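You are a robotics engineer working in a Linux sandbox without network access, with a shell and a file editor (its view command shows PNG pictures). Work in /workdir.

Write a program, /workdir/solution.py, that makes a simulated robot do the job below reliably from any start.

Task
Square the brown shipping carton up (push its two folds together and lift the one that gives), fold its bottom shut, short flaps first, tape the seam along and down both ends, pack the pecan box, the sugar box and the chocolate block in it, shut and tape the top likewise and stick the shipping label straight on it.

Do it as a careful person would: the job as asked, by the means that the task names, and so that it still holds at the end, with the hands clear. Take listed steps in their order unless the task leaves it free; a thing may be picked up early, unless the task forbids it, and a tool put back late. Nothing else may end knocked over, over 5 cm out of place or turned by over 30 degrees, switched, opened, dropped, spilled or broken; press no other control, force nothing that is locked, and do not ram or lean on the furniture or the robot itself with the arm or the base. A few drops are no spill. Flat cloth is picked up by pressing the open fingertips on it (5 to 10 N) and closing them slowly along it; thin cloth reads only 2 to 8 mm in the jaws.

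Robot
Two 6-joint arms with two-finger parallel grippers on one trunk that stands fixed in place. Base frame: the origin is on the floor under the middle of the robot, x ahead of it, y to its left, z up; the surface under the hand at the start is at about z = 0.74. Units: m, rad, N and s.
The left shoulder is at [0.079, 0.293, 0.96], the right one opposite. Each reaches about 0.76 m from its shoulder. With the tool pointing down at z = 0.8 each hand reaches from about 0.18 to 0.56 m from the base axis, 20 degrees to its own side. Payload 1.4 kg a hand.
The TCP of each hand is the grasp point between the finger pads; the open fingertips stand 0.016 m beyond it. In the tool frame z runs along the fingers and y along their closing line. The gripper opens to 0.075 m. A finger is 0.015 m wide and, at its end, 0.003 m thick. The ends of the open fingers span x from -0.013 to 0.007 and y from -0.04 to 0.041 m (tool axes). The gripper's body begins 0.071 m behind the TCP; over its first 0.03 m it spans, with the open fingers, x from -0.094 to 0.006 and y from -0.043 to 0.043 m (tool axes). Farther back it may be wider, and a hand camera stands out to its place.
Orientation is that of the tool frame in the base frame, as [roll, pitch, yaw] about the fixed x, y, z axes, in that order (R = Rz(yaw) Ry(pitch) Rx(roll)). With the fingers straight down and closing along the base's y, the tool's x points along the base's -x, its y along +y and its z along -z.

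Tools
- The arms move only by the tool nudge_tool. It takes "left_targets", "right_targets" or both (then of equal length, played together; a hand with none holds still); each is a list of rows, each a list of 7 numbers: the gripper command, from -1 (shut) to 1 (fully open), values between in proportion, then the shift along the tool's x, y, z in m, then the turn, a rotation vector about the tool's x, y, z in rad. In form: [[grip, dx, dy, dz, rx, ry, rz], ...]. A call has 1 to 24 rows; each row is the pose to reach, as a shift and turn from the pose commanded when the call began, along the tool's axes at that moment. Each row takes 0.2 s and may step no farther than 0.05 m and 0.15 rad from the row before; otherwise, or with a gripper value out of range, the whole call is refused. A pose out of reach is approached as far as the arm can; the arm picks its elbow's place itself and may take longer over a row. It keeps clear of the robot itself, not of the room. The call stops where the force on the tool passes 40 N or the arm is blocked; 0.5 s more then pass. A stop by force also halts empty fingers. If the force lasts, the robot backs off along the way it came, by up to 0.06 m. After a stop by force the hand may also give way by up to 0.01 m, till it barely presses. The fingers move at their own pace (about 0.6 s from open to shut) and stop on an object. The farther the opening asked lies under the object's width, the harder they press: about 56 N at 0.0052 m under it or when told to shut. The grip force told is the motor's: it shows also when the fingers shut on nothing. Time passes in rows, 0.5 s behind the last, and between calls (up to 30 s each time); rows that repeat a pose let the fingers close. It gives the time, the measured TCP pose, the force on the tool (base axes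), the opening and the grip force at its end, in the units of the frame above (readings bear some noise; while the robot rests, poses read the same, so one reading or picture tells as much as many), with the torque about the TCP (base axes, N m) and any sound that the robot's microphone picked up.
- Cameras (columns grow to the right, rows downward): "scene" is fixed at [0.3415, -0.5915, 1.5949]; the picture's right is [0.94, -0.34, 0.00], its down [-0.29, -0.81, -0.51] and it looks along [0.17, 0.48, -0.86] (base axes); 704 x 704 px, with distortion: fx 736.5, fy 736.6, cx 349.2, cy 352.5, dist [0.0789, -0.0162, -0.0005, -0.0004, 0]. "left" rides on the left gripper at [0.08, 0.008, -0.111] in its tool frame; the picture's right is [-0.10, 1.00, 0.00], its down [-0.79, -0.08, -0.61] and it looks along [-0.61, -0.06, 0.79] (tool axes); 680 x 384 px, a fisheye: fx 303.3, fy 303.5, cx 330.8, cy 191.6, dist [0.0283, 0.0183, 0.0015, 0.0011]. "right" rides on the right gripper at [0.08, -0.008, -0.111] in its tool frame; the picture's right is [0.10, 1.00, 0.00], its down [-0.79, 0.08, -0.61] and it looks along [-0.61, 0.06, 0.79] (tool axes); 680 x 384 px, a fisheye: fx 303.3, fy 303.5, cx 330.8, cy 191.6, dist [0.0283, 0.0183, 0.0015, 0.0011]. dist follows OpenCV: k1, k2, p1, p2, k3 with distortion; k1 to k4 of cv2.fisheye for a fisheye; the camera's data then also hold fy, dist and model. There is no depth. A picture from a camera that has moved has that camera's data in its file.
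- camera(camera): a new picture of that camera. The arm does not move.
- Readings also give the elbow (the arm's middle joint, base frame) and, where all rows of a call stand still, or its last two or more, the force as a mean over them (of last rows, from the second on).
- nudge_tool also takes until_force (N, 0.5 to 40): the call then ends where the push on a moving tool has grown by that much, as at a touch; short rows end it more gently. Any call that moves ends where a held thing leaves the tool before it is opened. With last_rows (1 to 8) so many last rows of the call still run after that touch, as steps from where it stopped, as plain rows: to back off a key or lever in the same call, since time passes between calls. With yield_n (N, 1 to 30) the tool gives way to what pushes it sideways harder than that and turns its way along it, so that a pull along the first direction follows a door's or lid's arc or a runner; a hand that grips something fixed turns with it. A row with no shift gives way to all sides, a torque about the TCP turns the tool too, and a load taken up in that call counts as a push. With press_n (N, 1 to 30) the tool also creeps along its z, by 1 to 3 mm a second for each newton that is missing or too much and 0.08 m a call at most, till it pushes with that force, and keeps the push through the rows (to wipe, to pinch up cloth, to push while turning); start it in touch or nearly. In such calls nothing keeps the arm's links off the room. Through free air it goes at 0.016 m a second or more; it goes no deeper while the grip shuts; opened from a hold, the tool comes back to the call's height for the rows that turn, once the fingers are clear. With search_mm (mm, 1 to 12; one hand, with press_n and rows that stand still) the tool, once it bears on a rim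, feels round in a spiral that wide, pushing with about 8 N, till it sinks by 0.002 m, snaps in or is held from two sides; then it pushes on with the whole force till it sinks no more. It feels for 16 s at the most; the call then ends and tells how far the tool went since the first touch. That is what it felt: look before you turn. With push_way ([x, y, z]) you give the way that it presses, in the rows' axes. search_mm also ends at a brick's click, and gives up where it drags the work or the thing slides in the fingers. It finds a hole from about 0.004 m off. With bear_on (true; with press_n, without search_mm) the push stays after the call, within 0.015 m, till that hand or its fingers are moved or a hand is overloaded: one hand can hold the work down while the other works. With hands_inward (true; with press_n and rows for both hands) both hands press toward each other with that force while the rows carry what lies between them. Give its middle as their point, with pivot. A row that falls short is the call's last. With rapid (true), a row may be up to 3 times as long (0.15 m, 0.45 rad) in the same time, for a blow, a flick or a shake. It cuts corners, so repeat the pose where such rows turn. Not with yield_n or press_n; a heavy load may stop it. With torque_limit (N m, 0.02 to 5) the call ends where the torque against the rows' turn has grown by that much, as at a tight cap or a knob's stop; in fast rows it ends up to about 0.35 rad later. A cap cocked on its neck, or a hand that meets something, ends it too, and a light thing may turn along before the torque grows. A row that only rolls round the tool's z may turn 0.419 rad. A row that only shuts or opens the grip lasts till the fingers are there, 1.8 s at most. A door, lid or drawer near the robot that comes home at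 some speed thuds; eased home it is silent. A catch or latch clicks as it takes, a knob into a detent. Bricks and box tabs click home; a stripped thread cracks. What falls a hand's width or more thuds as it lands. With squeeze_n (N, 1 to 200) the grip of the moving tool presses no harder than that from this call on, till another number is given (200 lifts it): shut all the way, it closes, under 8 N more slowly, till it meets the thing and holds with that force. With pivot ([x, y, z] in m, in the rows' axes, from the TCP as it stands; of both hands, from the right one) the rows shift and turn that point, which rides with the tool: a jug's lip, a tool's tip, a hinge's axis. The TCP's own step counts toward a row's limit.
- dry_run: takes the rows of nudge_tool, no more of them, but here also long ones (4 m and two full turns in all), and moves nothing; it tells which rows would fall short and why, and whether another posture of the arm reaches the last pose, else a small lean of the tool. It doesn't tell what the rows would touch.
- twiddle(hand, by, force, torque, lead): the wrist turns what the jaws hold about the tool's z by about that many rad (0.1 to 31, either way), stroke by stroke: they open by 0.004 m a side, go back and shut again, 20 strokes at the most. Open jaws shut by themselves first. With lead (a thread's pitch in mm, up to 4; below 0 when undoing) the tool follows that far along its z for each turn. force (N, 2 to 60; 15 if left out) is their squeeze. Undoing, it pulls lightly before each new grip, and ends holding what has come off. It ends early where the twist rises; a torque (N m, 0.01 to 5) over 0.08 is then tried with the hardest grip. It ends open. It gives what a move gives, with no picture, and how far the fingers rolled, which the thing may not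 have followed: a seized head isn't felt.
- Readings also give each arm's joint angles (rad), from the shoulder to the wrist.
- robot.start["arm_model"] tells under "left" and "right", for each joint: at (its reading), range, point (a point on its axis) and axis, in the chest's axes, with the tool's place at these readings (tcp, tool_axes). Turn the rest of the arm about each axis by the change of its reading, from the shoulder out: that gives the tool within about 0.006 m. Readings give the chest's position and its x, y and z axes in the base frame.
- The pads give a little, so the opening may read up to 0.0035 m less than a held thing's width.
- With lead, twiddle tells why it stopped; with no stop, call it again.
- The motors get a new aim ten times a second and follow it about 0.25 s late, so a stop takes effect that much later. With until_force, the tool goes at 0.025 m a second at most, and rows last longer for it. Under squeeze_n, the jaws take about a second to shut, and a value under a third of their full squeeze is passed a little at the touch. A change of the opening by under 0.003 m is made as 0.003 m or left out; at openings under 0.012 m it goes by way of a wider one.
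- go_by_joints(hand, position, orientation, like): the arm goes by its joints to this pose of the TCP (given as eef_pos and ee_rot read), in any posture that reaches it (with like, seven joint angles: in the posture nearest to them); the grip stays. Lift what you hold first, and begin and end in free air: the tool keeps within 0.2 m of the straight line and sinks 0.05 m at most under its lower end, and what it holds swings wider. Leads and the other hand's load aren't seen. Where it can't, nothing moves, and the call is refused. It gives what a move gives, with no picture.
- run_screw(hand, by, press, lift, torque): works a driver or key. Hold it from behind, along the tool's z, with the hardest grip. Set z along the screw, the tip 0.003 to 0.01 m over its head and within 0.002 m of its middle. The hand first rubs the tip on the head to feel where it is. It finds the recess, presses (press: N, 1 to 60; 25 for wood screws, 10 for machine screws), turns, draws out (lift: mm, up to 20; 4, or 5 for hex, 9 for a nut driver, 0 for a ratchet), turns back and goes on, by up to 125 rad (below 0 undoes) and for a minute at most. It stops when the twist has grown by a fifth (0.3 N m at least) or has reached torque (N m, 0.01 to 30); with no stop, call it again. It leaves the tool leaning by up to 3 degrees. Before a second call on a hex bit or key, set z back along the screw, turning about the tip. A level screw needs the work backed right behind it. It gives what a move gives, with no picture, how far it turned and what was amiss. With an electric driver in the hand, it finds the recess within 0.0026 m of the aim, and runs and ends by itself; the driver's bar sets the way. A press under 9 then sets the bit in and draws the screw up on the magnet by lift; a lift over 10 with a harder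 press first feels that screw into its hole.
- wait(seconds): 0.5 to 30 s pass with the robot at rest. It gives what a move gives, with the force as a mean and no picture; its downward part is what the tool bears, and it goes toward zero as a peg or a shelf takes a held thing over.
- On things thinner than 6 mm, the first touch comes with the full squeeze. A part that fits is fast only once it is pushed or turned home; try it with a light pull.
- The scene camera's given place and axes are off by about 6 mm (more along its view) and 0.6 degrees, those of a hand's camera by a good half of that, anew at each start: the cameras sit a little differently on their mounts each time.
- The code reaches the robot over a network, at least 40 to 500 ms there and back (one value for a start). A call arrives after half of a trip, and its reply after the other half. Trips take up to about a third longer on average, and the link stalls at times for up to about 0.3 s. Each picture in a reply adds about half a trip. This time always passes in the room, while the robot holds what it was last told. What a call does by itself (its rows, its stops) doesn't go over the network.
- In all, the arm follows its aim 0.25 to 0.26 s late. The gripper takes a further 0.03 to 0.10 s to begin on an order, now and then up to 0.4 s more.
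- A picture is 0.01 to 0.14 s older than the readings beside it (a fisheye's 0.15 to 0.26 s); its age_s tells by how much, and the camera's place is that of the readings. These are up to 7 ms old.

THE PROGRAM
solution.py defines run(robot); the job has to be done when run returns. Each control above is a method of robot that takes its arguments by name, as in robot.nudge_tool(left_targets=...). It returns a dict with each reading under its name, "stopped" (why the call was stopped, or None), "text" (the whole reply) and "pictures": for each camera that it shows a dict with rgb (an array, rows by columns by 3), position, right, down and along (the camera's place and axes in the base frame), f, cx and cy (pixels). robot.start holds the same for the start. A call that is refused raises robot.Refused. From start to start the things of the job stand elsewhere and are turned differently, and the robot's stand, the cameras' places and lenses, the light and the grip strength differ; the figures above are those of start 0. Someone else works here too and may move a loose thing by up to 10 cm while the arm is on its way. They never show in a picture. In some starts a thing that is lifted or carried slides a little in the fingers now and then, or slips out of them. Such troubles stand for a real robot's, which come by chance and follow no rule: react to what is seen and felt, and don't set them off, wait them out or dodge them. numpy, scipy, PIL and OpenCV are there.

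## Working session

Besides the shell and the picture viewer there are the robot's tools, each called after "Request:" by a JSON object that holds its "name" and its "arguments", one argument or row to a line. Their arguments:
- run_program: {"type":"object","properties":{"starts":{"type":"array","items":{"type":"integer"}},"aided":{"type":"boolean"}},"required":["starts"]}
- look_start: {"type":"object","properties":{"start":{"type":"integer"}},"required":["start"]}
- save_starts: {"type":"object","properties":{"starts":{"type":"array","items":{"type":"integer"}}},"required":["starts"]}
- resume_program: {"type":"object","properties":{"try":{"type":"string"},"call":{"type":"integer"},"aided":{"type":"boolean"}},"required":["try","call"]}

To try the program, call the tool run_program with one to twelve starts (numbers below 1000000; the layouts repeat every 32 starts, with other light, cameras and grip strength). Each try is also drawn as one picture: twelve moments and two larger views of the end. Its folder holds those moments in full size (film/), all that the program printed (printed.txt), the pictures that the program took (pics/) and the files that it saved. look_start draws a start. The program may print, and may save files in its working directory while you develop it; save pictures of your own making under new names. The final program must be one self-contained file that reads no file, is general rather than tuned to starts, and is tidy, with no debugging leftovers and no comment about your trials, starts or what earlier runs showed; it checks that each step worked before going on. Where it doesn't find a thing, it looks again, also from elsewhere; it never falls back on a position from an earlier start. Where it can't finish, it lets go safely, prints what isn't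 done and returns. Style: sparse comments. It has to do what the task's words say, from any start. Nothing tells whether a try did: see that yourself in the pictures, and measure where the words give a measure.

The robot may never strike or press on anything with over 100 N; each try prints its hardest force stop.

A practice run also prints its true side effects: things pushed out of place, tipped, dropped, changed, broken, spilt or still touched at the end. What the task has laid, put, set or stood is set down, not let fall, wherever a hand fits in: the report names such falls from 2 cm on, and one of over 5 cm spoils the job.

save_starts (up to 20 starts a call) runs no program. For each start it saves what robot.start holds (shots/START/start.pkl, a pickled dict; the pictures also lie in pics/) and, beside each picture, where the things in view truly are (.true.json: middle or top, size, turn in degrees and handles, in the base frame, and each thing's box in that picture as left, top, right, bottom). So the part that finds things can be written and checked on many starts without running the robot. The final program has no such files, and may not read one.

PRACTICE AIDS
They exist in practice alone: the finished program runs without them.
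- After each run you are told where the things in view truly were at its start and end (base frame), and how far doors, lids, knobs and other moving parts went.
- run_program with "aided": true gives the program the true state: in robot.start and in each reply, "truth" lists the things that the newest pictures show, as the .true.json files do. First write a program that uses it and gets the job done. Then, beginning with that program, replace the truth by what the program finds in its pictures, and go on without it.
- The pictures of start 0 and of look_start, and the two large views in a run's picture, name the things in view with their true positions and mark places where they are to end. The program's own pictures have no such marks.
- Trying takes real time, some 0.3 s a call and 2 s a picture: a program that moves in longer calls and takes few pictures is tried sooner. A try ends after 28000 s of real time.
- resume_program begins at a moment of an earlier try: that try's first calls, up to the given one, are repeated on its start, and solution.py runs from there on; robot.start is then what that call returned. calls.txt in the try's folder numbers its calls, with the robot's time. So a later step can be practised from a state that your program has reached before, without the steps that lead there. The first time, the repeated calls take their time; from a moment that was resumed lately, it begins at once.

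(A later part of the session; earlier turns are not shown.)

View /tmp/s2.png

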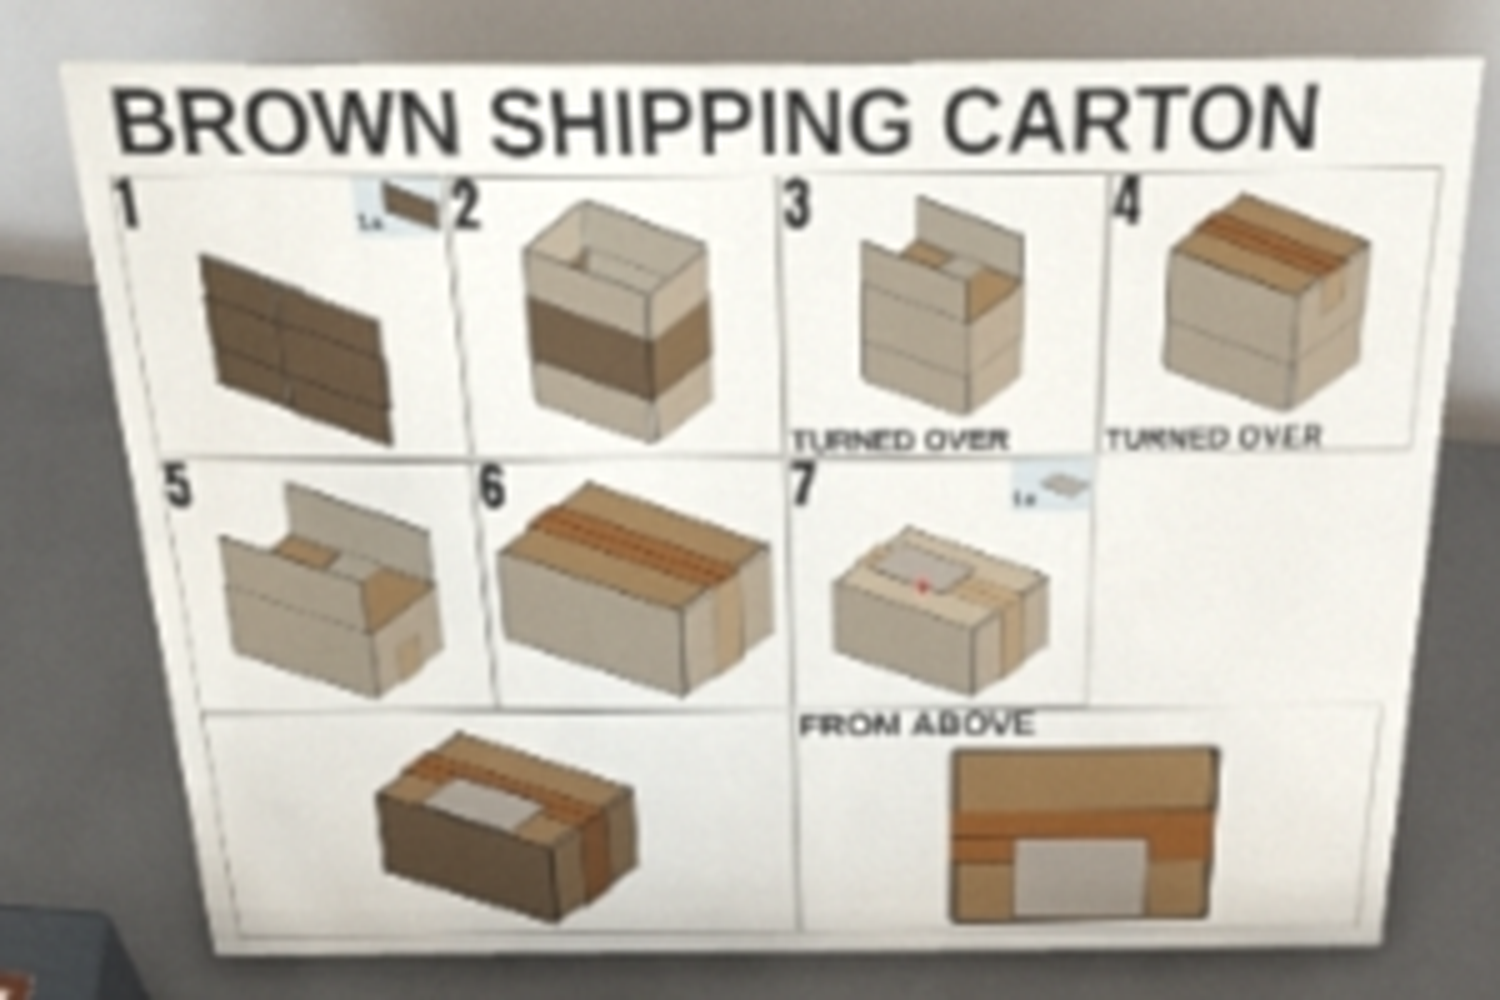

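```bash
cd /workdir; python3 -c "
import json,pickle,numpy as np
from PIL import Image
N=set()
for i in range(32):
    T={}
    for c in ['scene','left','right']:
        for t in json.load(open(f'shots/{i}/pics/000_{c}.true.json'))['things']: T[t['name']]=t
    d=pickle.load(open(f'shots/{i}/start.pkl','rb'))
    s=f'{i:2d} '
    for n in ['brown shipping carton','brown shipping carton back wall','pecan box','sugar box','chocolate block','shipping label']:
        t=T.get(n)
        if t and 'yaw' not in t: t['yaw']=np.degrees(np.arctan2(-t['axis'][1],-t['axis'][0]))-90
        s+= f'{n[:3]} {t[\"centre\"][0]:.3f} {t[\"centre\"][1]:.3f} {t[\"yaw\"]:.0f} | ' if t else 'none | '
    print(s, np.round(d['pictures']['scene']['position'],2), round(d['pictures']['scene']['f']), d['chest position'][2], T['label feeder']['foot_top_z'] if 'label feeder' in T else None)
    N|=set(T)
print(N)
"
```

```text
 0 bro 0.506 -0.044 -66 | bro 0.571 -0.190 -66 | pec 0.476 0.215 -82 | sug 0.340 -0.370 -104 | cho 0.361 0.226 -29 | shi 0.593 0.241 -57 |  [ 0.34 -0.59  1.59] 736 0.96 [0.74, 0.815]
 1 none | bro 0.475 -0.160 -90 | pec 0.453 0.210 -87 | sug 0.365 -0.350 -92 | cho 0.348 0.230 180 | shi 0.568 0.210 -90 |  [ 0.35 -0.62  1.52] 642 0.96 None
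 2 none | none | pec 0.379 0.396 -109 | sug 0.312 -0.250 -111 | cho 0.273 0.351 81 | shi 0.478 0.347 -87 |  [ 0.08 -0.03  1.74] 616 0.9601 [0.74, 0.815]
 3 bro 0.493 0.048 -87 | bro 0.502 -0.111 -87 | pec 0.471 0.261 -88 | sug 0.371 -0.305 99 | cho 0.356 0.277 84 | shi 0.606 0.274 -68 |  [ 0.2  -0.54  1.56] 791 0.9598 [0.74, 0.815]
 4 bro 0.425 0.050 -90 | bro 0.425 -0.110 -90 | pec 0.403 0.260 -87 | sug 0.315 -0.300 -92 | cho 0.273 0.247 129 | shi 0.518 0.260 -90 |  [0.19 0.67 1.32] 690 0.9599 [0.74, 0.815]
 5 none | bro 0.459 -0.065 -95 | pec 0.442 0.373 73 | sug 0.345 -0.241 -80 | cho 0.310 0.326 -73 | shi 0.542 0.306 -95 |  [ 0.26 -0.66  1.33] 700 0.9601 [0.74, 0.815]
 6 bro 0.454 0.108 -83 | bro 0.472 -0.051 -83 | pec 0.525 0.306 -119 | sug 0.409 -0.235 -83 | cho 0.398 0.311 -149 | shi 0.686 0.313 -92 |  [ 0.38 -0.54  1.56] 667 0.96 None
 7 bro 0.475 0.050 -90 | bro 0.475 -0.110 -90 | pec 0.453 0.260 -87 | sug 0.321 -0.370 -70 | cho 0.331 0.239 -89 | shi 0.568 0.260 -90 |  [ 0.01 -0.96  2.2 ] 931 0.9599 [0.74, 0.815]
 8 bro 0.495 0.065 -64 | bro 0.564 -0.079 -64 | pec 0.423 0.440 -96 | sug 0.407 -0.242 -80 | cho 0.458 0.279 -103 | shi 0.637 0.336 -81 |  [ 0.37 -0.49  1.57] 676 0.96 [0.74, 0.815]
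 9 bro 0.425 0.000 -90 | bro 0.425 -0.160 -90 | pec 0.367 0.239 -77 | sug 0.315 -0.350 -92 | cho 0.267 0.226 104 | shi 0.518 0.210 -90 |  [0.14 0.91 1.57] 931 0.9601 [0.74, 0.815]
10 bro 0.402 0.057 -82 | bro 0.425 -0.102 -81 | pec 0.449 0.386 -100 | sug 0.401 -0.325 -86 | cho 0.408 0.248 94 | shi 0.607 0.240 -110 |  [-0.14 -1.07  1.98] 931 0.9601 None
11 bro 0.482 0.103 -66 | bro 0.548 -0.042 -66 | pec 0.505 0.355 -88 | sug 0.373 -0.268 -101 | cho 0.410 0.292 -95 | shi 0.617 0.354 -61 |  [ 0.48 -0.7   1.44] 698 0.96 None
12 bro 0.485 0.027 -103 | bro 0.449 -0.128 -103 | pec 0.489 0.340 -67 | sug 0.389 -0.291 -112 | cho 0.384 0.326 99 | shi 0.629 0.371 -121 |  [0.43 0.76 1.57] 762 0.96 None
13 bro 0.442 -0.057 -105 | bro 0.401 -0.211 -105 | pec 0.477 0.201 -85 | sug 0.389 -0.401 -75 | cho 0.381 0.245 59 | shi 0.593 0.225 -60 |  [0.24 0.93 1.63] 931 0.9598 [0.74, 0.815]
14 bro 0.334 0.102 -71 | bro 0.387 -0.049 -71 | pec 0.463 0.475 93 | sug 0.307 -0.247 -78 | cho 0.296 0.389 -139 | shi 0.535 0.335 -92 |  [0.18 0.72 1.56] 659 0.9599 [0.74, 0.815]
15 bro 0.380 0.074 -86 | bro 0.390 -0.085 -87 | pec 0.454 0.279 -51 | sug 0.400 -0.287 -85 | cho 0.333 0.275 -116 | shi 0.611 0.236 -118 |  [0.33 0.86 1.75] 931 0.9601 [0.74, 0.815]
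16 none | bro 0.525 -0.060 -90 | pec 0.513 0.363 93 | sug 0.415 -0.250 -92 | cho 0.426 0.354 83 | shi 0.618 0.310 -90 |  [ 0.36 -0.55  1.49] 741 0.96 [0.74, 0.815]
17 bro 0.480 -0.054 -100 | bro 0.453 -0.212 -100 | pec 0.491 0.196 -67 | sug 0.366 -0.370 -79 | cho 0.354 0.227 33 | shi 0.620 0.229 -95 |  [0.2  0.66 1.88] 931 0.9601 [0.74, 0.815]
18 bro 0.486 0.114 -81 | bro 0.512 -0.044 -81 | pec 0.493 0.371 -100 | sug 0.360 -0.228 -84 | cho 0.372 0.381 146 | shi 0.592 0.346 -86 |  [0.28 0.79 1.54] 852 0.96 None
19 bro 0.413 -0.019 -81 | bro 0.438 -0.177 -81 | pec 0.305 0.321 175 | sug 0.260 -0.221 91 | cho 0.365 0.206 -107 | shi 0.458 0.232 -89 |  [ 0.18 -0.57  1.52] 809 0.9602 [0.74, 0.815]
20 bro 0.447 0.063 -79 | bro 0.477 -0.094 -80 | pec 0.419 0.355 -71 | sug 0.300 -0.252 114 | cho 0.293 0.263 -1 | shi 0.549 0.333 -123 |  [0.28 0.69 1.49] 724 0.9601 [0.74, 0.815]
21 bro 0.513 -0.004 -122 | bro 0.429 -0.140 -121 | pec 0.366 0.439 6 | sug 0.326 -0.291 -115 | cho 0.385 0.226 90 | shi 0.617 0.300 -85 |  [-0.02  0.85  1.78] 931 0.9599 [0.74, 0.815]
22 bro 0.467 -0.053 -95 | bro 0.453 -0.213 -95 | pec 0.478 0.240 94 | sug 0.359 -0.376 -119 | cho 0.374 0.176 -174 | shi 0.576 0.154 -74 |  [ 0.19 -0.66  1.48] 733 0.96 [0.74, 0.815]
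23 bro 0.470 -0.032 -80 | bro 0.498 -0.190 -80 | pec 0.398 0.276 12 | sug 0.335 -0.389 -108 | cho 0.415 0.173 -133 | shi 0.561 0.272 -102 |  [ 0.02 -0.96  1.64] 931 0.96 [0.74, 0.815]
24 bro 0.442 0.097 -94 | bro 0.430 -0.062 -94 | pec 0.461 0.353 -92 | sug 0.363 -0.224 -94 | cho 0.367 0.281 -109 | shi 0.598 0.360 -128 |  [ 0.07 -0.7   1.83] 931 0.9599 [0.74, 0.815]
25 bro 0.411 -0.031 -107 | bro 0.363 -0.184 -108 | pec 0.397 0.236 -96 | sug 0.367 -0.370 -89 | cho 0.309 0.239 -110 | shi 0.501 0.203 -92 |  [ 0.12 -0.67  1.41] 844 0.9599 [0.74, 0.815]
26 none | bro 0.352 -0.104 -111 | pec 0.358 0.320 3 | sug 0.267 -0.337 -73 | cho 0.329 0.240 8 | shi 0.505 0.270 -93 |  [ 0.14 -0.61  1.51] 719 0.9598 [0.74, 0.815]
27 bro 0.425 0.100 -90 | bro 0.425 -0.060 -90 | pec 0.436 0.316 87 | sug 0.275 -0.273 75 | cho 0.290 0.360 -92 | shi 0.518 0.310 -90 |  [ 0.26 -0.54  1.55] 747 0.96 [0.74, 0.815]
28 bro 0.398 0.041 -94 | bro 0.388 -0.118 -93 | pec 0.465 0.256 95 | sug 0.316 -0.302 84 | cho 0.345 0.356 -94 | shi 0.582 0.256 -94 |  [0.21 0.7  1.41] 706 0.9598 [0.74, 0.815]
29 bro 0.475 0.000 -90 | bro 0.475 -0.160 -90 | pec 0.455 0.269 60 | sug 0.365 -0.350 -92 | cho 0.335 0.225 -163 | shi 0.568 0.210 -90 |  [ 0.16 -0.7   1.36] 696 0.96 [0.74, 0.815]
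30 none | bro 0.383 -0.111 -110 | pec 0.411 0.317 -56 | sug 0.309 -0.275 -53 | cho 0.288 0.290 -78 | shi 0.563 0.306 -59 |  [ 0.1  -0.54  1.49] 759 0.96 [0.74, 0.815]
31 none | bro 0.444 -0.135 -95 | pec 0.424 0.278 -86 | sug 0.324 -0.312 -98 | cho 0.318 0.230 58 | shi 0.562 0.289 -88 |  [ 0.38 -0.68  1.44] 721 0.9601 None
{'shipping label', 'brown shipping carton right bottom flap', 'brown shipping carton inside', 'red tape gun', 'brown shipping carton', 'brown shipping carton back top flap', 'brown shipping carton right top flap', 'leaflet', 'pecan box', 'label feeder', 'chocolate block', 'brown shipping carton right wall', 'brown shipping carton front bottom flap', 'brown shipping carton left top flap', 'brown shipping carton front top flap', 'brown shipping carton back bottom flap', 'sugar box', 'brown shipping carton left wall', 'brown shipping carton back wall', 'brown shipping carton left bottom flap'}
```

View /tmp/m1.png

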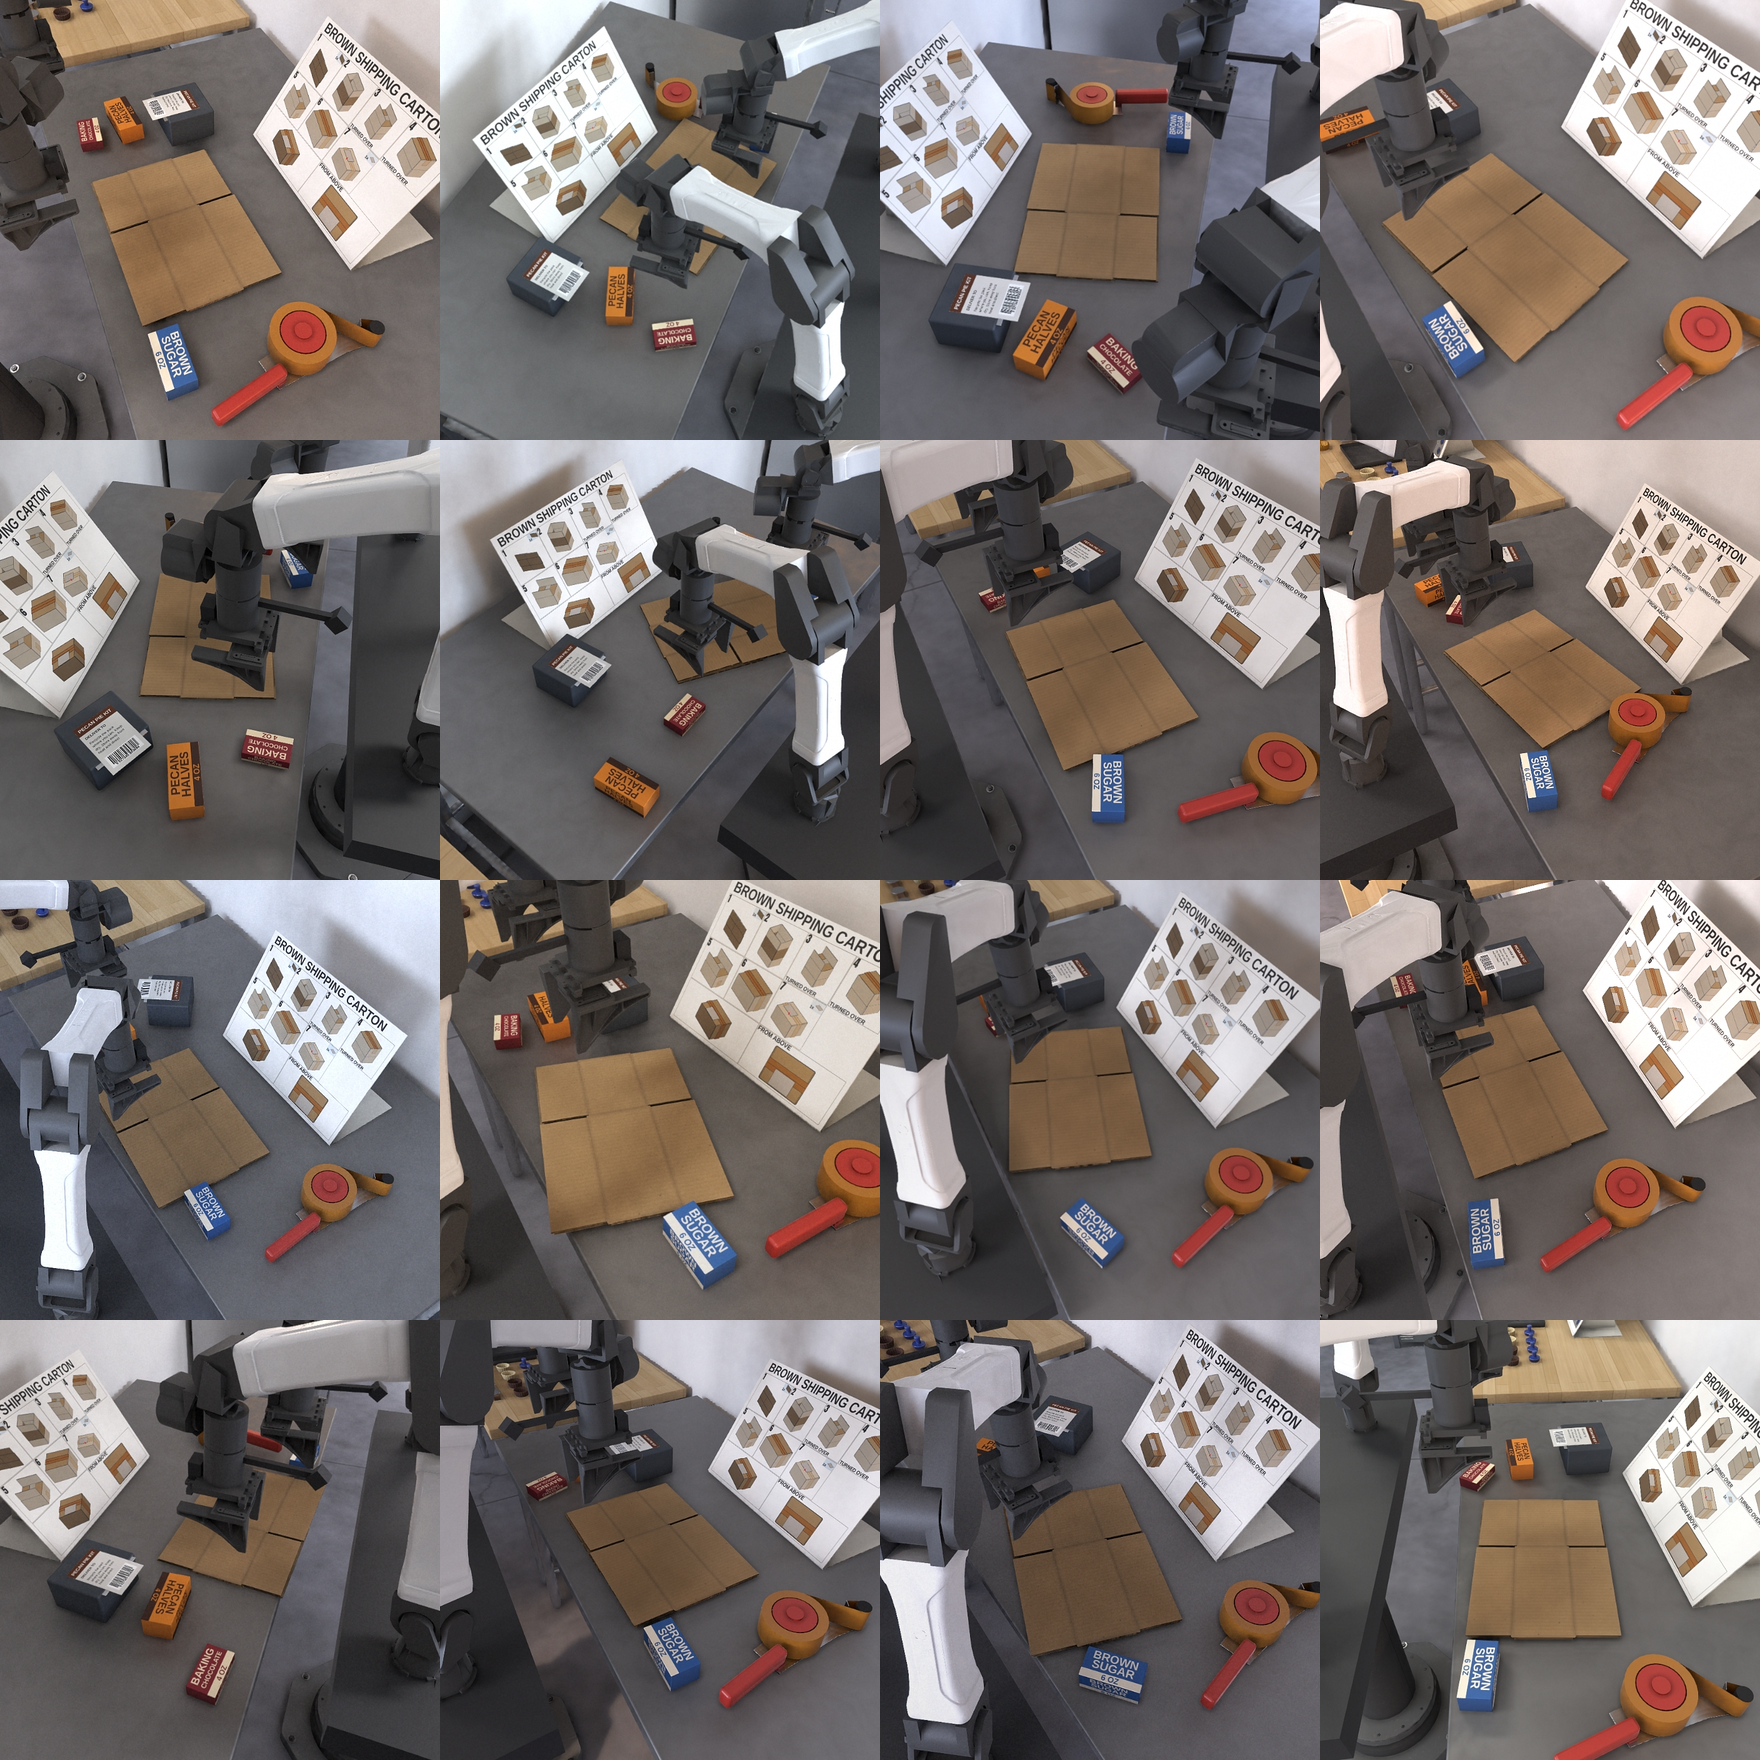

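```bash
cd /workdir; python3 -c "
import json,pickle,numpy as np
for i in range(32):
    T={}
    for c in ['scene','left','right']:
        for t in json.load(open(f'shots/{i}/pics/000_{c}.true.json'))['things']: T[t['name']]=t
    for n in ['red tape gun','leaflet']:
        if n in T: print(i,{k:v for k,v in T[n].items() if k!='box'})
    if i==7 or i==27:
        for t in T.values(): print('   ',{k:v for k,v in t.items() if k!='box'})
"
```

```text
2 {'name': 'red tape gun', 'centre': [0.555, -0.271, 0.769], 'size': [0.307, 0.125, 0.058], 'yaw': 12.0, 'tilt': 0, 'foot_top_z': [0.74, 0.798], 'handles': [[0.467, -0.307, 0.769]]}
4 {'name': 'red tape gun', 'centre': [0.489, -0.366, 0.769], 'size': [0.307, 0.125, 0.058], 'yaw': 10.0, 'tilt': 0, 'foot_top_z': [0.74, 0.798], 'handles': [[0.4, -0.399, 0.769]]}
    {'name': 'brown shipping carton', 'centre': [0.475, 0.05, 0.742], 'size': [0.22, 0.111, 0.004], 'yaw': -90.0, 'tilt': 0, 'foot_top_z': [0.74, 0.743]}
    {'name': 'pecan box', 'centre': [0.453, 0.26, 0.762], 'size': [0.115, 0.055, 0.045], 'yaw': -87.0, 'tilt': 0, 'foot_top_z': [0.74, 0.785]}
    {'name': 'brown shipping carton inside', 'top': [0.425, 0.05, 0.823], 'size': [0.208, 0.148], 'yaw': -90.0}
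    {'name': 'sugar box', 'centre': [0.321, -0.37, 0.762], 'size': [0.1, 0.052, 0.044], 'yaw': -70.0, 'tilt': 0, 'foot_top_z': [0.74, 0.784]}
    {'name': 'chocolate block', 'centre': [0.331, 0.239, 0.753], 'size': [0.085, 0.05, 0.026], 'yaw': -89.0, 'tilt': 0, 'foot_top_z': [0.74, 0.766]}
    {'name': 'shipping label', 'centre': [0.568, 0.26, 0.815], 'size': [0.076, 0.114, 0.0], 'yaw': -90.0, 'tilt': 0, 'foot_top_z': [0.814, 0.816]}
    {'name': 'brown shipping carton back bottom flap', 'centre': [0.379, -0.11, 0.751], 'handles': [[0.346, -0.146, 0.751]], 'moves': 'turns', 'axis': [0.0, -1.0, 0.0], 'pivot': [0.419, -0.11, 0.751], 'now': 0.0, 'shut_open': [90.0, 0.0]}
    {'name': 'brown shipping carton right bottom flap', 'centre': [0.383, -0.14, 0.745], 'handles': [[0.35, -0.114, 0.744]], 'moves': 'turns', 'axis': [0.0, 1.0, -0.03], 'pivot': [0.423, -0.14, 0.745], 'now': -0.0, 'shut_open': [90.0, 0.0]}
    {'name': 'brown shipping carton back wall', 'centre': [0.475, -0.11, 0.751], 'moves': 'turns', 'axis': [-1.0, 0.0, 0.0], 'pivot': [0.475, -0.22, 0.749], 'now': 178.0, 'shut_open': [90.0, 0.0]}
    {'name': 'brown shipping carton right wall', 'centre': [0.475, -0.14, 0.745], 'moves': 'turns', 'axis': [-1.0, 0.0, 0.0], 'pivot': [0.475, -0.06, 0.743], 'now': 2.0, 'shut_open': [90.0, 0.0]}
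    {'name': 'brown shipping carton front bottom flap', 'centre': [0.379, 0.05, 0.742], 'handles': [[0.346, 0.086, 0.742]], 'moves': 'turns', 'axis': [0.0, 1.0, 0.0], 'pivot': [0.419, 0.05, 0.742], 'now': 0.0, 'shut_open': [90.0, 0.0]}
    {'name': 'brown shipping carton left bottom flap', 'centre': [0.383, 0.08, 0.748], 'handles': [[0.35, 0.054, 0.749]], 'moves': 'turns', 'axis': [0.0, -1.0, 0.03], 'pivot': [0.423, 0.08, 0.748], 'now': 0.0, 'shut_open': [90.0, 0.0]}
    {'name': 'label feeder', 'centre': [0.594, 0.26, 0.777], 'size': [0.12, 0.118, 0.075], 'yaw': -90.0, 'tilt': 0, 'foot_top_z': [0.74, 0.815]}
    {'name': 'brown shipping carton left wall', 'centre': [0.475, 0.08, 0.748], 'moves': 'turns', 'axis': [-1.0, 0.0, 0.0], 'pivot': [0.475, 0.0, 0.749], 'now': 2.0, 'shut_open': [90.0, 0.0]}
    {'name': 'brown shipping carton back top flap', 'centre': [0.571, -0.11, 0.751], 'handles': [[0.604, -0.11, 0.751]], 'moves': 'turns', 'axis': [0.0, 1.0, 0.0], 'pivot': [0.531, -0.11, 0.751], 'now': 0.0, 'shut_open': [90.0, 0.0]}
    {'name': 'brown shipping carton right top flap', 'centre': [0.567, -0.14, 0.745], 'handles': [[0.6, -0.14, 0.745]], 'moves': 'turns', 'axis': [0.0, -1.0, 0.03], 'pivot': [0.527, -0.14, 0.745], 'now': -0.0, 'shut_open': [90.0, 0.0]}
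12 {'name': 'red tape gun', 'centre': [0.615, -0.309, 0.769], 'size': [0.307, 0.125, 0.058], 'yaw': 7.0, 'tilt': 0, 'foot_top_z': [0.74, 0.798], 'handles': [[0.524, -0.337, 0.769]]}
13 {'name': 'leaflet', 'centre': [0.756, -0.083, 0.873], 'size': [0.42, 0.193, 0.265], 'yaw': -99.0, 'tilt': 0, 'foot_top_z': [0.74, 1.005]}
14 {'name': 'red tape gun', 'centre': [0.498, -0.215, 0.769], 'size': [0.307, 0.125, 0.058], 'yaw': 15.0, 'tilt': 0, 'foot_top_z': [0.74, 0.798], 'handles': [[0.412, -0.255, 0.769]]}
17 {'name': 'red tape gun', 'centre': [0.574, -0.389, 0.769], 'size': [0.307, 0.125, 0.058], 'yaw': 0.0, 'tilt': 0, 'foot_top_z': [0.74, 0.798], 'handles': [[0.48, -0.406, 0.769]]}
18 {'name': 'red tape gun', 'centre': [0.552, -0.304, 0.769], 'size': [0.307, 0.125, 0.058], 'yaw': 14.0, 'tilt': 0, 'foot_top_z': [0.74, 0.798], 'handles': [[0.466, -0.344, 0.769]]}
20 {'name': 'red tape gun', 'centre': [0.522, -0.305, 0.769], 'size': [0.307, 0.125, 0.058], 'yaw': -4.0, 'tilt': 0, 'foot_top_z': [0.74, 0.798], 'handles': [[0.428, -0.315, 0.769]]}
    {'name': 'brown shipping carton', 'centre': [0.425, 0.1, 0.742], 'size': [0.22, 0.111, 0.004], 'yaw': -90.0, 'tilt': 0, 'foot_top_z': [0.74, 0.743]}
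    {'name': 'pecan box', 'centre': [0.436, 0.316, 0.762], 'size': [0.115, 0.055, 0.045], 'yaw': 87.0, 'tilt': 0, 'foot_top_z': [0.74, 0.785]}
    {'name': 'brown shipping carton inside', 'top': [0.375, 0.1, 0.823], 'size': [0.208, 0.148], 'yaw': -90.0}
    {'name': 'sugar box', 'centre': [0.275, -0.273, 0.762], 'size': [0.1, 0.052, 0.044], 'yaw': 75.0, 'tilt': 0, 'foot_top_z': [0.74, 0.784]}
    {'name': 'chocolate block', 'centre': [0.29, 0.36, 0.753], 'size': [0.085, 0.05, 0.026], 'yaw': -92.0, 'tilt': 0, 'foot_top_z': [0.74, 0.766]}
    {'name': 'shipping label', 'centre': [0.518, 0.31, 0.815], 'size': [0.076, 0.114, 0.0], 'yaw': -90.0, 'tilt': 0, 'foot_top_z': [0.814, 0.816]}
    {'name': 'brown shipping carton back bottom flap', 'centre': [0.329, -0.06, 0.751], 'handles': [[0.296, -0.096, 0.751]], 'moves': 'turns', 'axis': [0.0, -1.0, 0.0], 'pivot': [0.369, -0.06, 0.751], 'now': 0.0, 'shut_open': [90.0, 0.0]}
    {'name': 'brown shipping carton right bottom flap', 'centre': [0.333, -0.09, 0.745], 'handles': [[0.3, -0.064, 0.744]], 'moves': 'turns', 'axis': [0.0, 1.0, -0.03], 'pivot': [0.373, -0.09, 0.745], 'now': -0.0, 'shut_open': [90.0, 0.0]}
    {'name': 'brown shipping carton left bottom flap', 'centre': [0.333, 0.13, 0.748], 'handles': [[0.3, 0.104, 0.749]], 'moves': 'turns', 'axis': [0.0, -1.0, 0.03], 'pivot': [0.373, 0.13, 0.748], 'now': 0.0, 'shut_open': [90.0, 0.0]}
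    {'name': 'brown shipping carton back wall', 'centre': [0.425, -0.06, 0.751], 'moves': 'turns', 'axis': [-1.0, 0.0, 0.0], 'pivot': [0.425, -0.17, 0.749], 'now': 178.0, 'shut_open': [90.0, 0.0]}
    {'name': 'brown shipping carton front bottom flap', 'centre': [0.329, 0.1, 0.742], 'handles': [[0.296, 0.136, 0.742]], 'moves': 'turns', 'axis': [0.0, 1.0, 0.0], 'pivot': [0.369, 0.1, 0.742], 'now': 0.0, 'shut_open': [90.0, 0.0]}
    {'name': 'brown shipping carton left wall', 'centre': [0.425, 0.13, 0.748], 'moves': 'turns', 'axis': [-1.0, 0.0, 0.0], 'pivot': [0.425, 0.05, 0.749], 'now': 2.0, 'shut_open': [90.0, 0.0]}
    {'name': 'label feeder', 'centre': [0.544, 0.31, 0.777], 'size': [0.12, 0.118, 0.075], 'yaw': -90.0, 'tilt': 0, 'foot_top_z': [0.74, 0.815]}
    {'name': 'brown shipping carton right wall', 'centre': [0.425, -0.09, 0.745], 'moves': 'turns', 'axis': [-1.0, 0.0, 0.0], 'pivot': [0.425, -0.01, 0.743], 'now': 2.0, 'shut_open': [90.0, 0.0]}
    {'name': 'brown shipping carton left top flap', 'centre': [0.517, 0.13, 0.748], 'handles': [[0.55, 0.13, 0.748]], 'moves': 'turns', 'axis': [0.0, 1.0, -0.03], 'pivot': [0.477, 0.13, 0.748], 'now': 0.0, 'shut_open': [90.0, 0.0]}
    {'name': 'brown shipping carton back top flap', 'centre': [0.521, -0.06, 0.751], 'handles': [[0.554, -0.06, 0.751]], 'moves': 'turns', 'axis': [0.0, 1.0, 0.0], 'pivot': [0.481, -0.06, 0.751], 'now': 0.0, 'shut_open': [90.0, 0.0]}
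```

```bash
mkdir -p /workdir/dev && cd /workdir && cat > dev/lib0.py <<'EOF'
import pickle, time
import numpy as np
import cv2
from scipy.spatial.transform import Rotation as Rot
np.set_printoptions(precision=4, suppress=True, linewidth=200)

def rpy(r): return Rot.from_euler('xyz', r).as_matrix()
def to_rpy(R): return Rot.from_matrix(R).as_euler('xyz')
def rotv(v): return Rot.from_rotvec(np.asarray(v, float)).as_matrix()
def logr(R): return Rot.from_matrix(R).as_rotvec()
def unit(v):
    v = np.asarray(v, float); return v / np.linalg.norm(v)
def frame(z, x):
    z = unit(z); x = np.asarray(x, float); x = unit(x - z * (x @ z))
    return np.column_stack([x, np.cross(z, x), z])
DOWN = frame([0, 0, -1], [-1, 0, 0])
EOF
cat > dev/e1.py <<'EOF'
def run(robot):
    s = robot.start
    print([k for k in s], [a for a in dir(robot) if not a.startswith('_')])
    t=time.time()
    r = robot.nudge_tool(right_targets=[[1, 0, -0.03*i, 0, 0, 0, 0] for i in range(1, 6)])
    print(time.time()-t, r['text'], list(r['pictures']), [k for k in r])
    r = robot.nudge_tool(right_targets=[[1, 0, 0, 0, 0, 0, 0]]*3)
    print(r['text'])
    def go(h, p, R, cam=True):
        t=time.time()
        try:
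            r = robot.go_by_joints(hand=h, position=list(map(float,p)), orientation=list(map(float,to_rpy(R))))
        except robot.Refused as e:
            print('refused', p, e); return
        print('go', h, p, np.array(r[h+'_eef_pos'])-p, np.degrees(logr(rpy(r[h+'_ee_rot'])@R.T)), r[h+'_contact_force'], r[h+'_joint angles'], r['time'], time.time()-t)
        if cam:
            c = robot.camera(camera=h)
    go('right', [0.53,-0.33,0.93], DOWN)
    go('right', [0.60,-0.30,0.86], frame([0.2,0,-1],[-1,0,0]))
    go('right', [0.66,-0.27,0.84], frame([0.3,0,-1],[-1,0,0]))
    go('right', [0.66,-0.33,0.85], frame([0.5,0.5,-1],[-1,-1,0]))
    go('right', [0.45,-0.33,0.86], DOWN)
    go('left', [0.48,0.36,0.93], DOWN)
    go('left', [0.44,0.36,0.85], frame([0.7,0,-1],[-1,0,0]))
    r=robot.camera(camera='scene')
    print(r['text'])
    print(robot.dry_run(left_targets=[[1,0,0,0.5,0,0,0]])['text'])
EOF
cat dev/lib0.py dev/e1.py > solution.py
```

```text
(no output)
```

Request:
{"name": "run_program", "arguments": {
  "starts": [2],
  "aided": true
}}

```text
start 2: the program ran to its end; ended at 10 s after 14 calls; force stops 0; side effects: none; picture: runs/003_start2/film.png
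truly, at the start (base frame, m): pecan box middle [0.379, 0.396, 0.762], turned -109.0 degrees; brown shipping carton inside top [0.367, 0.157, 0.823], turned -125.0 degrees; sugar box middle [0.312, -0.25, 0.762], turned -111.0 degrees; chocolate block middle [0.273, 0.351, 0.753], turned 81.0 degrees; shipping label middle [0.478, 0.347, 0.815], turned -87.0 degrees; label feeder middle [0.504, 0.349, 0.777], turned -87.0 degrees; brown shipping carton left bottom flap middle [0.349, 0.206, 0.748], turned to 0.0 degrees (shut 90.0, open 0.0); brown shipping carton front bottom flap middle [0.328, 0.183, 0.742], turned to 0.0 degrees (shut 90.0, open 0.0); brown shipping carton left wall middle [0.425, 0.153, 0.748], turned to 2.0 degrees (shut 90.0, open 0.0); red tape gun middle [0.555, -0.271, 0.769], turned 12.0 degrees; brown shipping carton right top flap middle [0.376, -0.08, 0.745], turned to -0.0 degrees (shut 90.0, open 0.0); brown shipping carton back top flap middle [0.396, -0.058, 0.751], turned to 0.0 degrees (shut 90.0, open 0.0); brown shipping carton left top flap middle [0.501, 0.101, 0.748], turned to 0.0 degrees (shut 90.0, open 0.0); brown shipping carton right wall middle [0.299, -0.028, 0.745], turned to 2.0 degrees (shut 90.0, open 0.0); brown shipping carton back bottom flap middle [0.237, 0.052, 0.751], turned to 0.0 degrees (shut 90.0, open 0.0); brown shipping carton front top flap middle [0.487, 0.074, 0.742], turned to 0.0 degrees (shut 90.0, open 0.0)
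truly, at the end (base frame, m): brown shipping carton middle [0.408, 0.128, 0.742], turned -125.0 degrees; pecan box middle [0.379, 0.396, 0.762], turned -109.0 degrees; brown shipping carton inside top [0.367, 0.157, 0.823], turned -125.0 degrees; sugar box middle [0.312, -0.25, 0.762], turned -111.0 degrees; chocolate block middle [0.273, 0.351, 0.753], turned 81.0 degrees; shipping label middle [0.478, 0.347, 0.815], turned -87.0 degrees; label feeder middle [0.504, 0.349, 0.777], turned -87.0 degrees; red tape gun middle [0.555, -0.271, 0.769], turned 12.0 degrees; brown shipping carton left bottom flap middle [0.349, 0.206, 0.748], turned to 0.0 degrees (shut 90.0, open 0.0); brown shipping carton left wall middle [0.425, 0.153, 0.748], turned to 2.0 degrees (shut 90.0, open 0.0); brown shipping carton front bottom flap middle [0.328, 0.183, 0.742], turned to 0.0 degrees (shut 90.0, open 0.0); brown shipping carton left top flap middle [0.501, 0.101, 0.748], turned to 0.0 degrees (shut 90.0, open 0.0); brown shipping carton right top flap middle [0.376, -0.08, 0.745], turned to -0.0 degrees (shut 90.0, open 0.0); brown shipping carton back top flap middle [0.396, -0.058, 0.751], turned to 0.0 degrees (shut 90.0, open 0.0); brown shipping carton front top flap middle [0.487, 0.074, 0.742], turned to 0.0 degrees (shut 90.0, open 0.0); brown shipping carton right wall middle [0.299, -0.028, 0.745], turned to 2.0 degrees (shut 90.0, open 0.0)
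truly, parts that move: brown shipping carton left bottom flap turns from 90 (shut) to 0 (open) degrees: 0 at the start, 0 to 0 on the way, 0 at the end; brown shipping carton front bottom flap turns from 90 (shut) to 0 (open) degrees: 0 at the start, 0 to 0 on the way, 0 at the end; brown shipping carton left wall turns from 90 (shut) to 0 (open) degrees: 2 at the start, 2 to 2 on the way, 2 at the end; brown shipping carton right top flap turns from 90 (shut) to 0 (open) degrees: -0 at the start, -0 to -0 on the way, -0 at the end; brown shipping carton back top flap turns from 90 (shut) to 0 (open) degrees: 0 at the start, 0 to 0 on the way, 0 at the end; brown shipping carton left top flap turns from 90 (shut) to 0 (open) degrees: 0 at the start, 0 to 0 on the way, 0 at the end; brown shipping carton right wall turns from 90 (shut) to 0 (open) degrees: 2 at the start, 2 to 2 on the way, 2 at the end; brown shipping carton back bottom flap turns from 90 (shut) to 0 (open) degrees: 0 at the start, 0 to 0 on the way, 0 at the end
, -0.01]
right_width: 0.0749
right_gripper_force: 0.0
right_joint angles: [-0.618, 0.349, 0.0, 1.522, 1.269, 1.578, -0.616]
right_elbow: [0.1499, -0.364, 1.2079]
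right joints allow a turn about the tool's z of: [2.793, -1.396]
chest position: [0.0001, -0.0, 0.9601]
chest axes: [[1.0, 0.0, 0.0], [0.0, 1.0, 0.0], [0.0, 0.0, 1.0]] [] ['stopped', 'text', 'time', 'left_eef_pos', 'left_ee_rot', 'left_contact_force', 'left_torque', 'left_width', 'left_gripper_force', 'left_joint angles', 'left_elbow', 'right_eef_pos', 'right_ee_rot', 'right_contact_force', 'right_torque', 'right_width', 'right_gripper_force', 'right_joint angles', 'right_elbow', "right joints allow a turn about the tool's z of", 'chest position', 'chest axes', 'truth', 'pictures']
time: 2.9
left_eef_pos: [0.3399, 0.3658, 0.977]
left_ee_rot: [3.135, 0.002, 3.135]
left_contact_force: [-0.1, 0.0, 0.5]
left_mean force: [-0.03, -0.04, 0.1]
left_torque: [-0.02, -0.03, 0.03]
left_width: 0.0749
left_gripper_force: 0.1
left_joint angles: [-0.195, 0.22, 0.0, 1.592, 1.326, 1.578, -0.202]
left_elbow: [0.136, 0.3149, 1.218]
right_eef_pos: [0.311, -0.511, 0.9528]
right_ee_rot: [-3.135, -0.002, 3.14]
right_contact_force: [-0.5, -0.3, -0.2]
right_mean force: [-0.43, 0.08, -0.07]
right_torque: [0.0, -0.01, 0.0]
right_width: 0.0749
right_gripper_force: 0.1
right_joint angles: [-0.618, 0.349, 0.0, 1.522, 1.269, 1.578, -0.616]
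right_elbow: [0.1499, -0.364, 1.2079]
right joints allow a turn about the tool's z of: [2.793, -1.396]
chest position: [0.0001, -0.0, 0.9601]
chest axes: [[1.0, 0.0, 0.0], [0.0, 1.0, 0.0], [0.0, 0.0, 1.0]]
refused [0.53, -0.33, 0.93] it found no way there; nothing moved
refused [0.6, -0.3, 0.86] it found no way there; nothing moved
refused [0.66, -0.27, 0.84] it found no way there; nothing moved
refused [0.66, -0.33, 0.85] it found no way there; nothing moved
go right [0.45, -0.33, 0.86] [0.0012 0.0029 0.0025] [-0.2039 -0.2879  0.7783] [-2.5, 0.0, 0.2] [-0.059, 0.698, 0.0, 1.349, 1.087, 1.574, -0.073] 4.9 1.287853479385376
go left [0.48, 0.36, 0.93] [0.0008 0.0021 0.0006] [ 0.206  -0.5156  0.0349] [1.9, 1.0, 0.2] [-0.131, 0.843, 0.0, 0.827, 1.463, 1.574, -0.131] 6.6 2.725569248199463
go left [0.44, 0.36, 0.85] [ 0.0006 -0.0002 -0.0011] [0.2629 0.2708 0.2065] [1.3, 0.1, -0.6] [-0.182, 0.227, 0.0, 2.197, 0.117, 1.471, -0.15] 8.7 2.4846653938293457
taken
left hand would fall short: row 1 (row 1: the arm is stretched; short by 0.124 m and 0.0 rad; no clear posture reaches the last pose from here)
```

```bash
cd /workdir; ls runs/003_start2 runs/003_start2/pics; cat runs/003_start2/calls.txt | cut -c1-200; head -c 600 runs/003_start2/printed.txt; python3 -c "
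import pickle,numpy as np
np.set_printoptions(precision=4,suppress=True,linewidth=200)
from scipy.spatial.transform import Rotation as Rot
for i in [0,1,2]:
  d=pickle.load(open(f'shots/{i}/start.pkl','rb'))
  for h in ['left','right']:
    m=d['arm_model'][h]
    P=np.array(m['point']);A=np.array(m['axis']);q=np.array(m['at'])
    t=np.array(m['tcp']);R=np.array(m['tool_axes']).T
    for j in [6,5,4,3,1,0]:
        Q=Rot.from_rotvec(-A[j]*q[j]).as_matrix()
        P[j+1:]=(P[j+1:]-P[j])@Q.T+P[j];A[j+1:]=A[j+1:]@Q.T;t=Q@(t-P[j])+P[j];R=Q@R
    if i<2: print(h,'\n',np.c_[P,A],t,R.T.ravel())
"
```

```text
runs/003_start2:
calls.txt
film
film.png
pics
printed.txt
solution.py

runs/003_start2/pics:
000_left.json
000_left.png
000_right.json
000_right.png
000_scene.json
000_scene.png
008_right.json
008_right.png
011_left.json
011_left.png
013_left.json
013_left.png
014_scene.json
014_scene.png
1 1.6 s nudge_tool
2 2.9 s nudge_tool
3 4.9 s go_by_joints
4 5.1 s camera
5 6.6 s go_by_joints
6 6.8 s camera
7 8.7 s go_by_joints
8 8.8 s camera
9 9.1 s camera
10 9.4 s dry_run
['stopped', 'text', 'time', 'left_eef_pos', 'left_ee_rot', 'left_contact_force', 'left_torque', 'left_width', 'left_gripper_force', 'left_joint angles', 'left_elbow', 'right_eef_pos', 'right_ee_rot', 'right_contact_force', 'right_torque', 'right_width', 'right_gripper_force', 'right_joint angles', 'right_elbow', 'chest position', 'chest axes', 'truth', 'pictures', 'arm_model'] ['Refused', 'start']
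1.5137851238250732 time: 1.6
left_eef_pos: [0.3399, 0.3658, 0.977]
left_ee_rot: [3.135, 0.002, 3.135]
left_contact_force: [0.0, 0.3, -0.4]
left_torque: [0.0, -0.03, 0.02]
left_width: 0.0749
left_gripleft 
 [[ 0.06    0.3    -0.0409  0.      0.     -1.    ]
 [ 0.08    0.3     0.      0.      1.      0.    ]
 [ 0.08    0.3     0.      0.      0.      0.    ]
 [ 0.08    0.3     0.264   0.      1.      0.    ]
 [ 0.0201  0.2999  0.509   0.      1.      0.    ]
 [-0.0195  0.3     0.583  -1.     -0.      0.0002]
 [ 0.0201  0.2647  0.5829  0.      1.      0.    ]] [0.0641 0.1337 0.5829] [ 1.     -0.     -0.0002  0.0003 -0.      1.     -0.     -1.     -0.    ]
right 
 [[ 0.06   -0.3    -0.0409  0.      0.      1.    ]
 [ 0.08   -0.3    -0.     -0.0001  1.      0.    ]
 [ 0.08   -0.3    -0.      0.      0.      0.    ]
 [ 0.0799 -0.3     0.264  -0.0001  1.     -0.    ]
 [ 0.0199 -0.3     0.5091 -0.0001  1.     -0.    ]
 [-0.0196 -0.3     0.5831  1.      0.0001  0.    ]
 [ 0.0199 -0.2647  0.5831 -0.      1.     -0.0001]] [ 0.0639 -0.1337  0.583 ] [ 1.      0.0001 -0.     -0.     -0.0001 -1.     -0.      1.     -0.0001]
left 
 [[ 0.06    0.3    -0.0409  0.      0.     -1.    ]
 [ 0.08    0.3     0.     -0.0001  1.      0.    ]
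 [ 0.08    0.3     0.      0.      0.      0.    ]
 [ 0.08    0.2999  0.264  -0.0001  1.      0.    ]
 [ 0.02    0.3     0.509  -0.0001  1.     -0.    ]
 [-0.0195  0.3     0.5831 -1.     -0.0001 -0.0002]
 [ 0.02    0.2648  0.5831 -0.0002  1.      0.    ]] [0.064  0.1337 0.5831] [ 1.      0.0001  0.0002 -0.0002 -0.      1.      0.0002 -1.     -0.    ]
right 
 [[ 0.06   -0.3    -0.0409  0.      0.      1.    ]
 [ 0.08   -0.2999 -0.     -0.      1.      0.    ]
 [ 0.08   -0.2999 -0.      0.      0.      0.    ]
 [ 0.08   -0.2999  0.264  -0.      1.     -0.    ]
 [ 0.0199 -0.3     0.5089 -0.      1.      0.    ]
 [-0.0196 -0.3     0.583   0.9999 -0.      0.0001]
 [ 0.0199 -0.2647  0.583  -0.      1.      0.0001]] [ 0.0639 -0.1337  0.583 ] [ 1.      0.      0.0002  0.0002  0.0001 -1.     -0.      1.      0.0001]
```

```bash
cd /workdir; python3 -c "
from PIL import Image
W=Image.new('RGB',(1360,1536))
W.paste(Image.open('runs/003_start2/pics/008_right.png').resize((1360,768),Image.LANCZOS),(0,0))
W.paste(Image.open('runs/003_start2/pics/011_left.png').resize((1360,768),Image.LANCZOS),(0,768))
W.save('/tmp/a.png')
"
```

```text
(no output)
```

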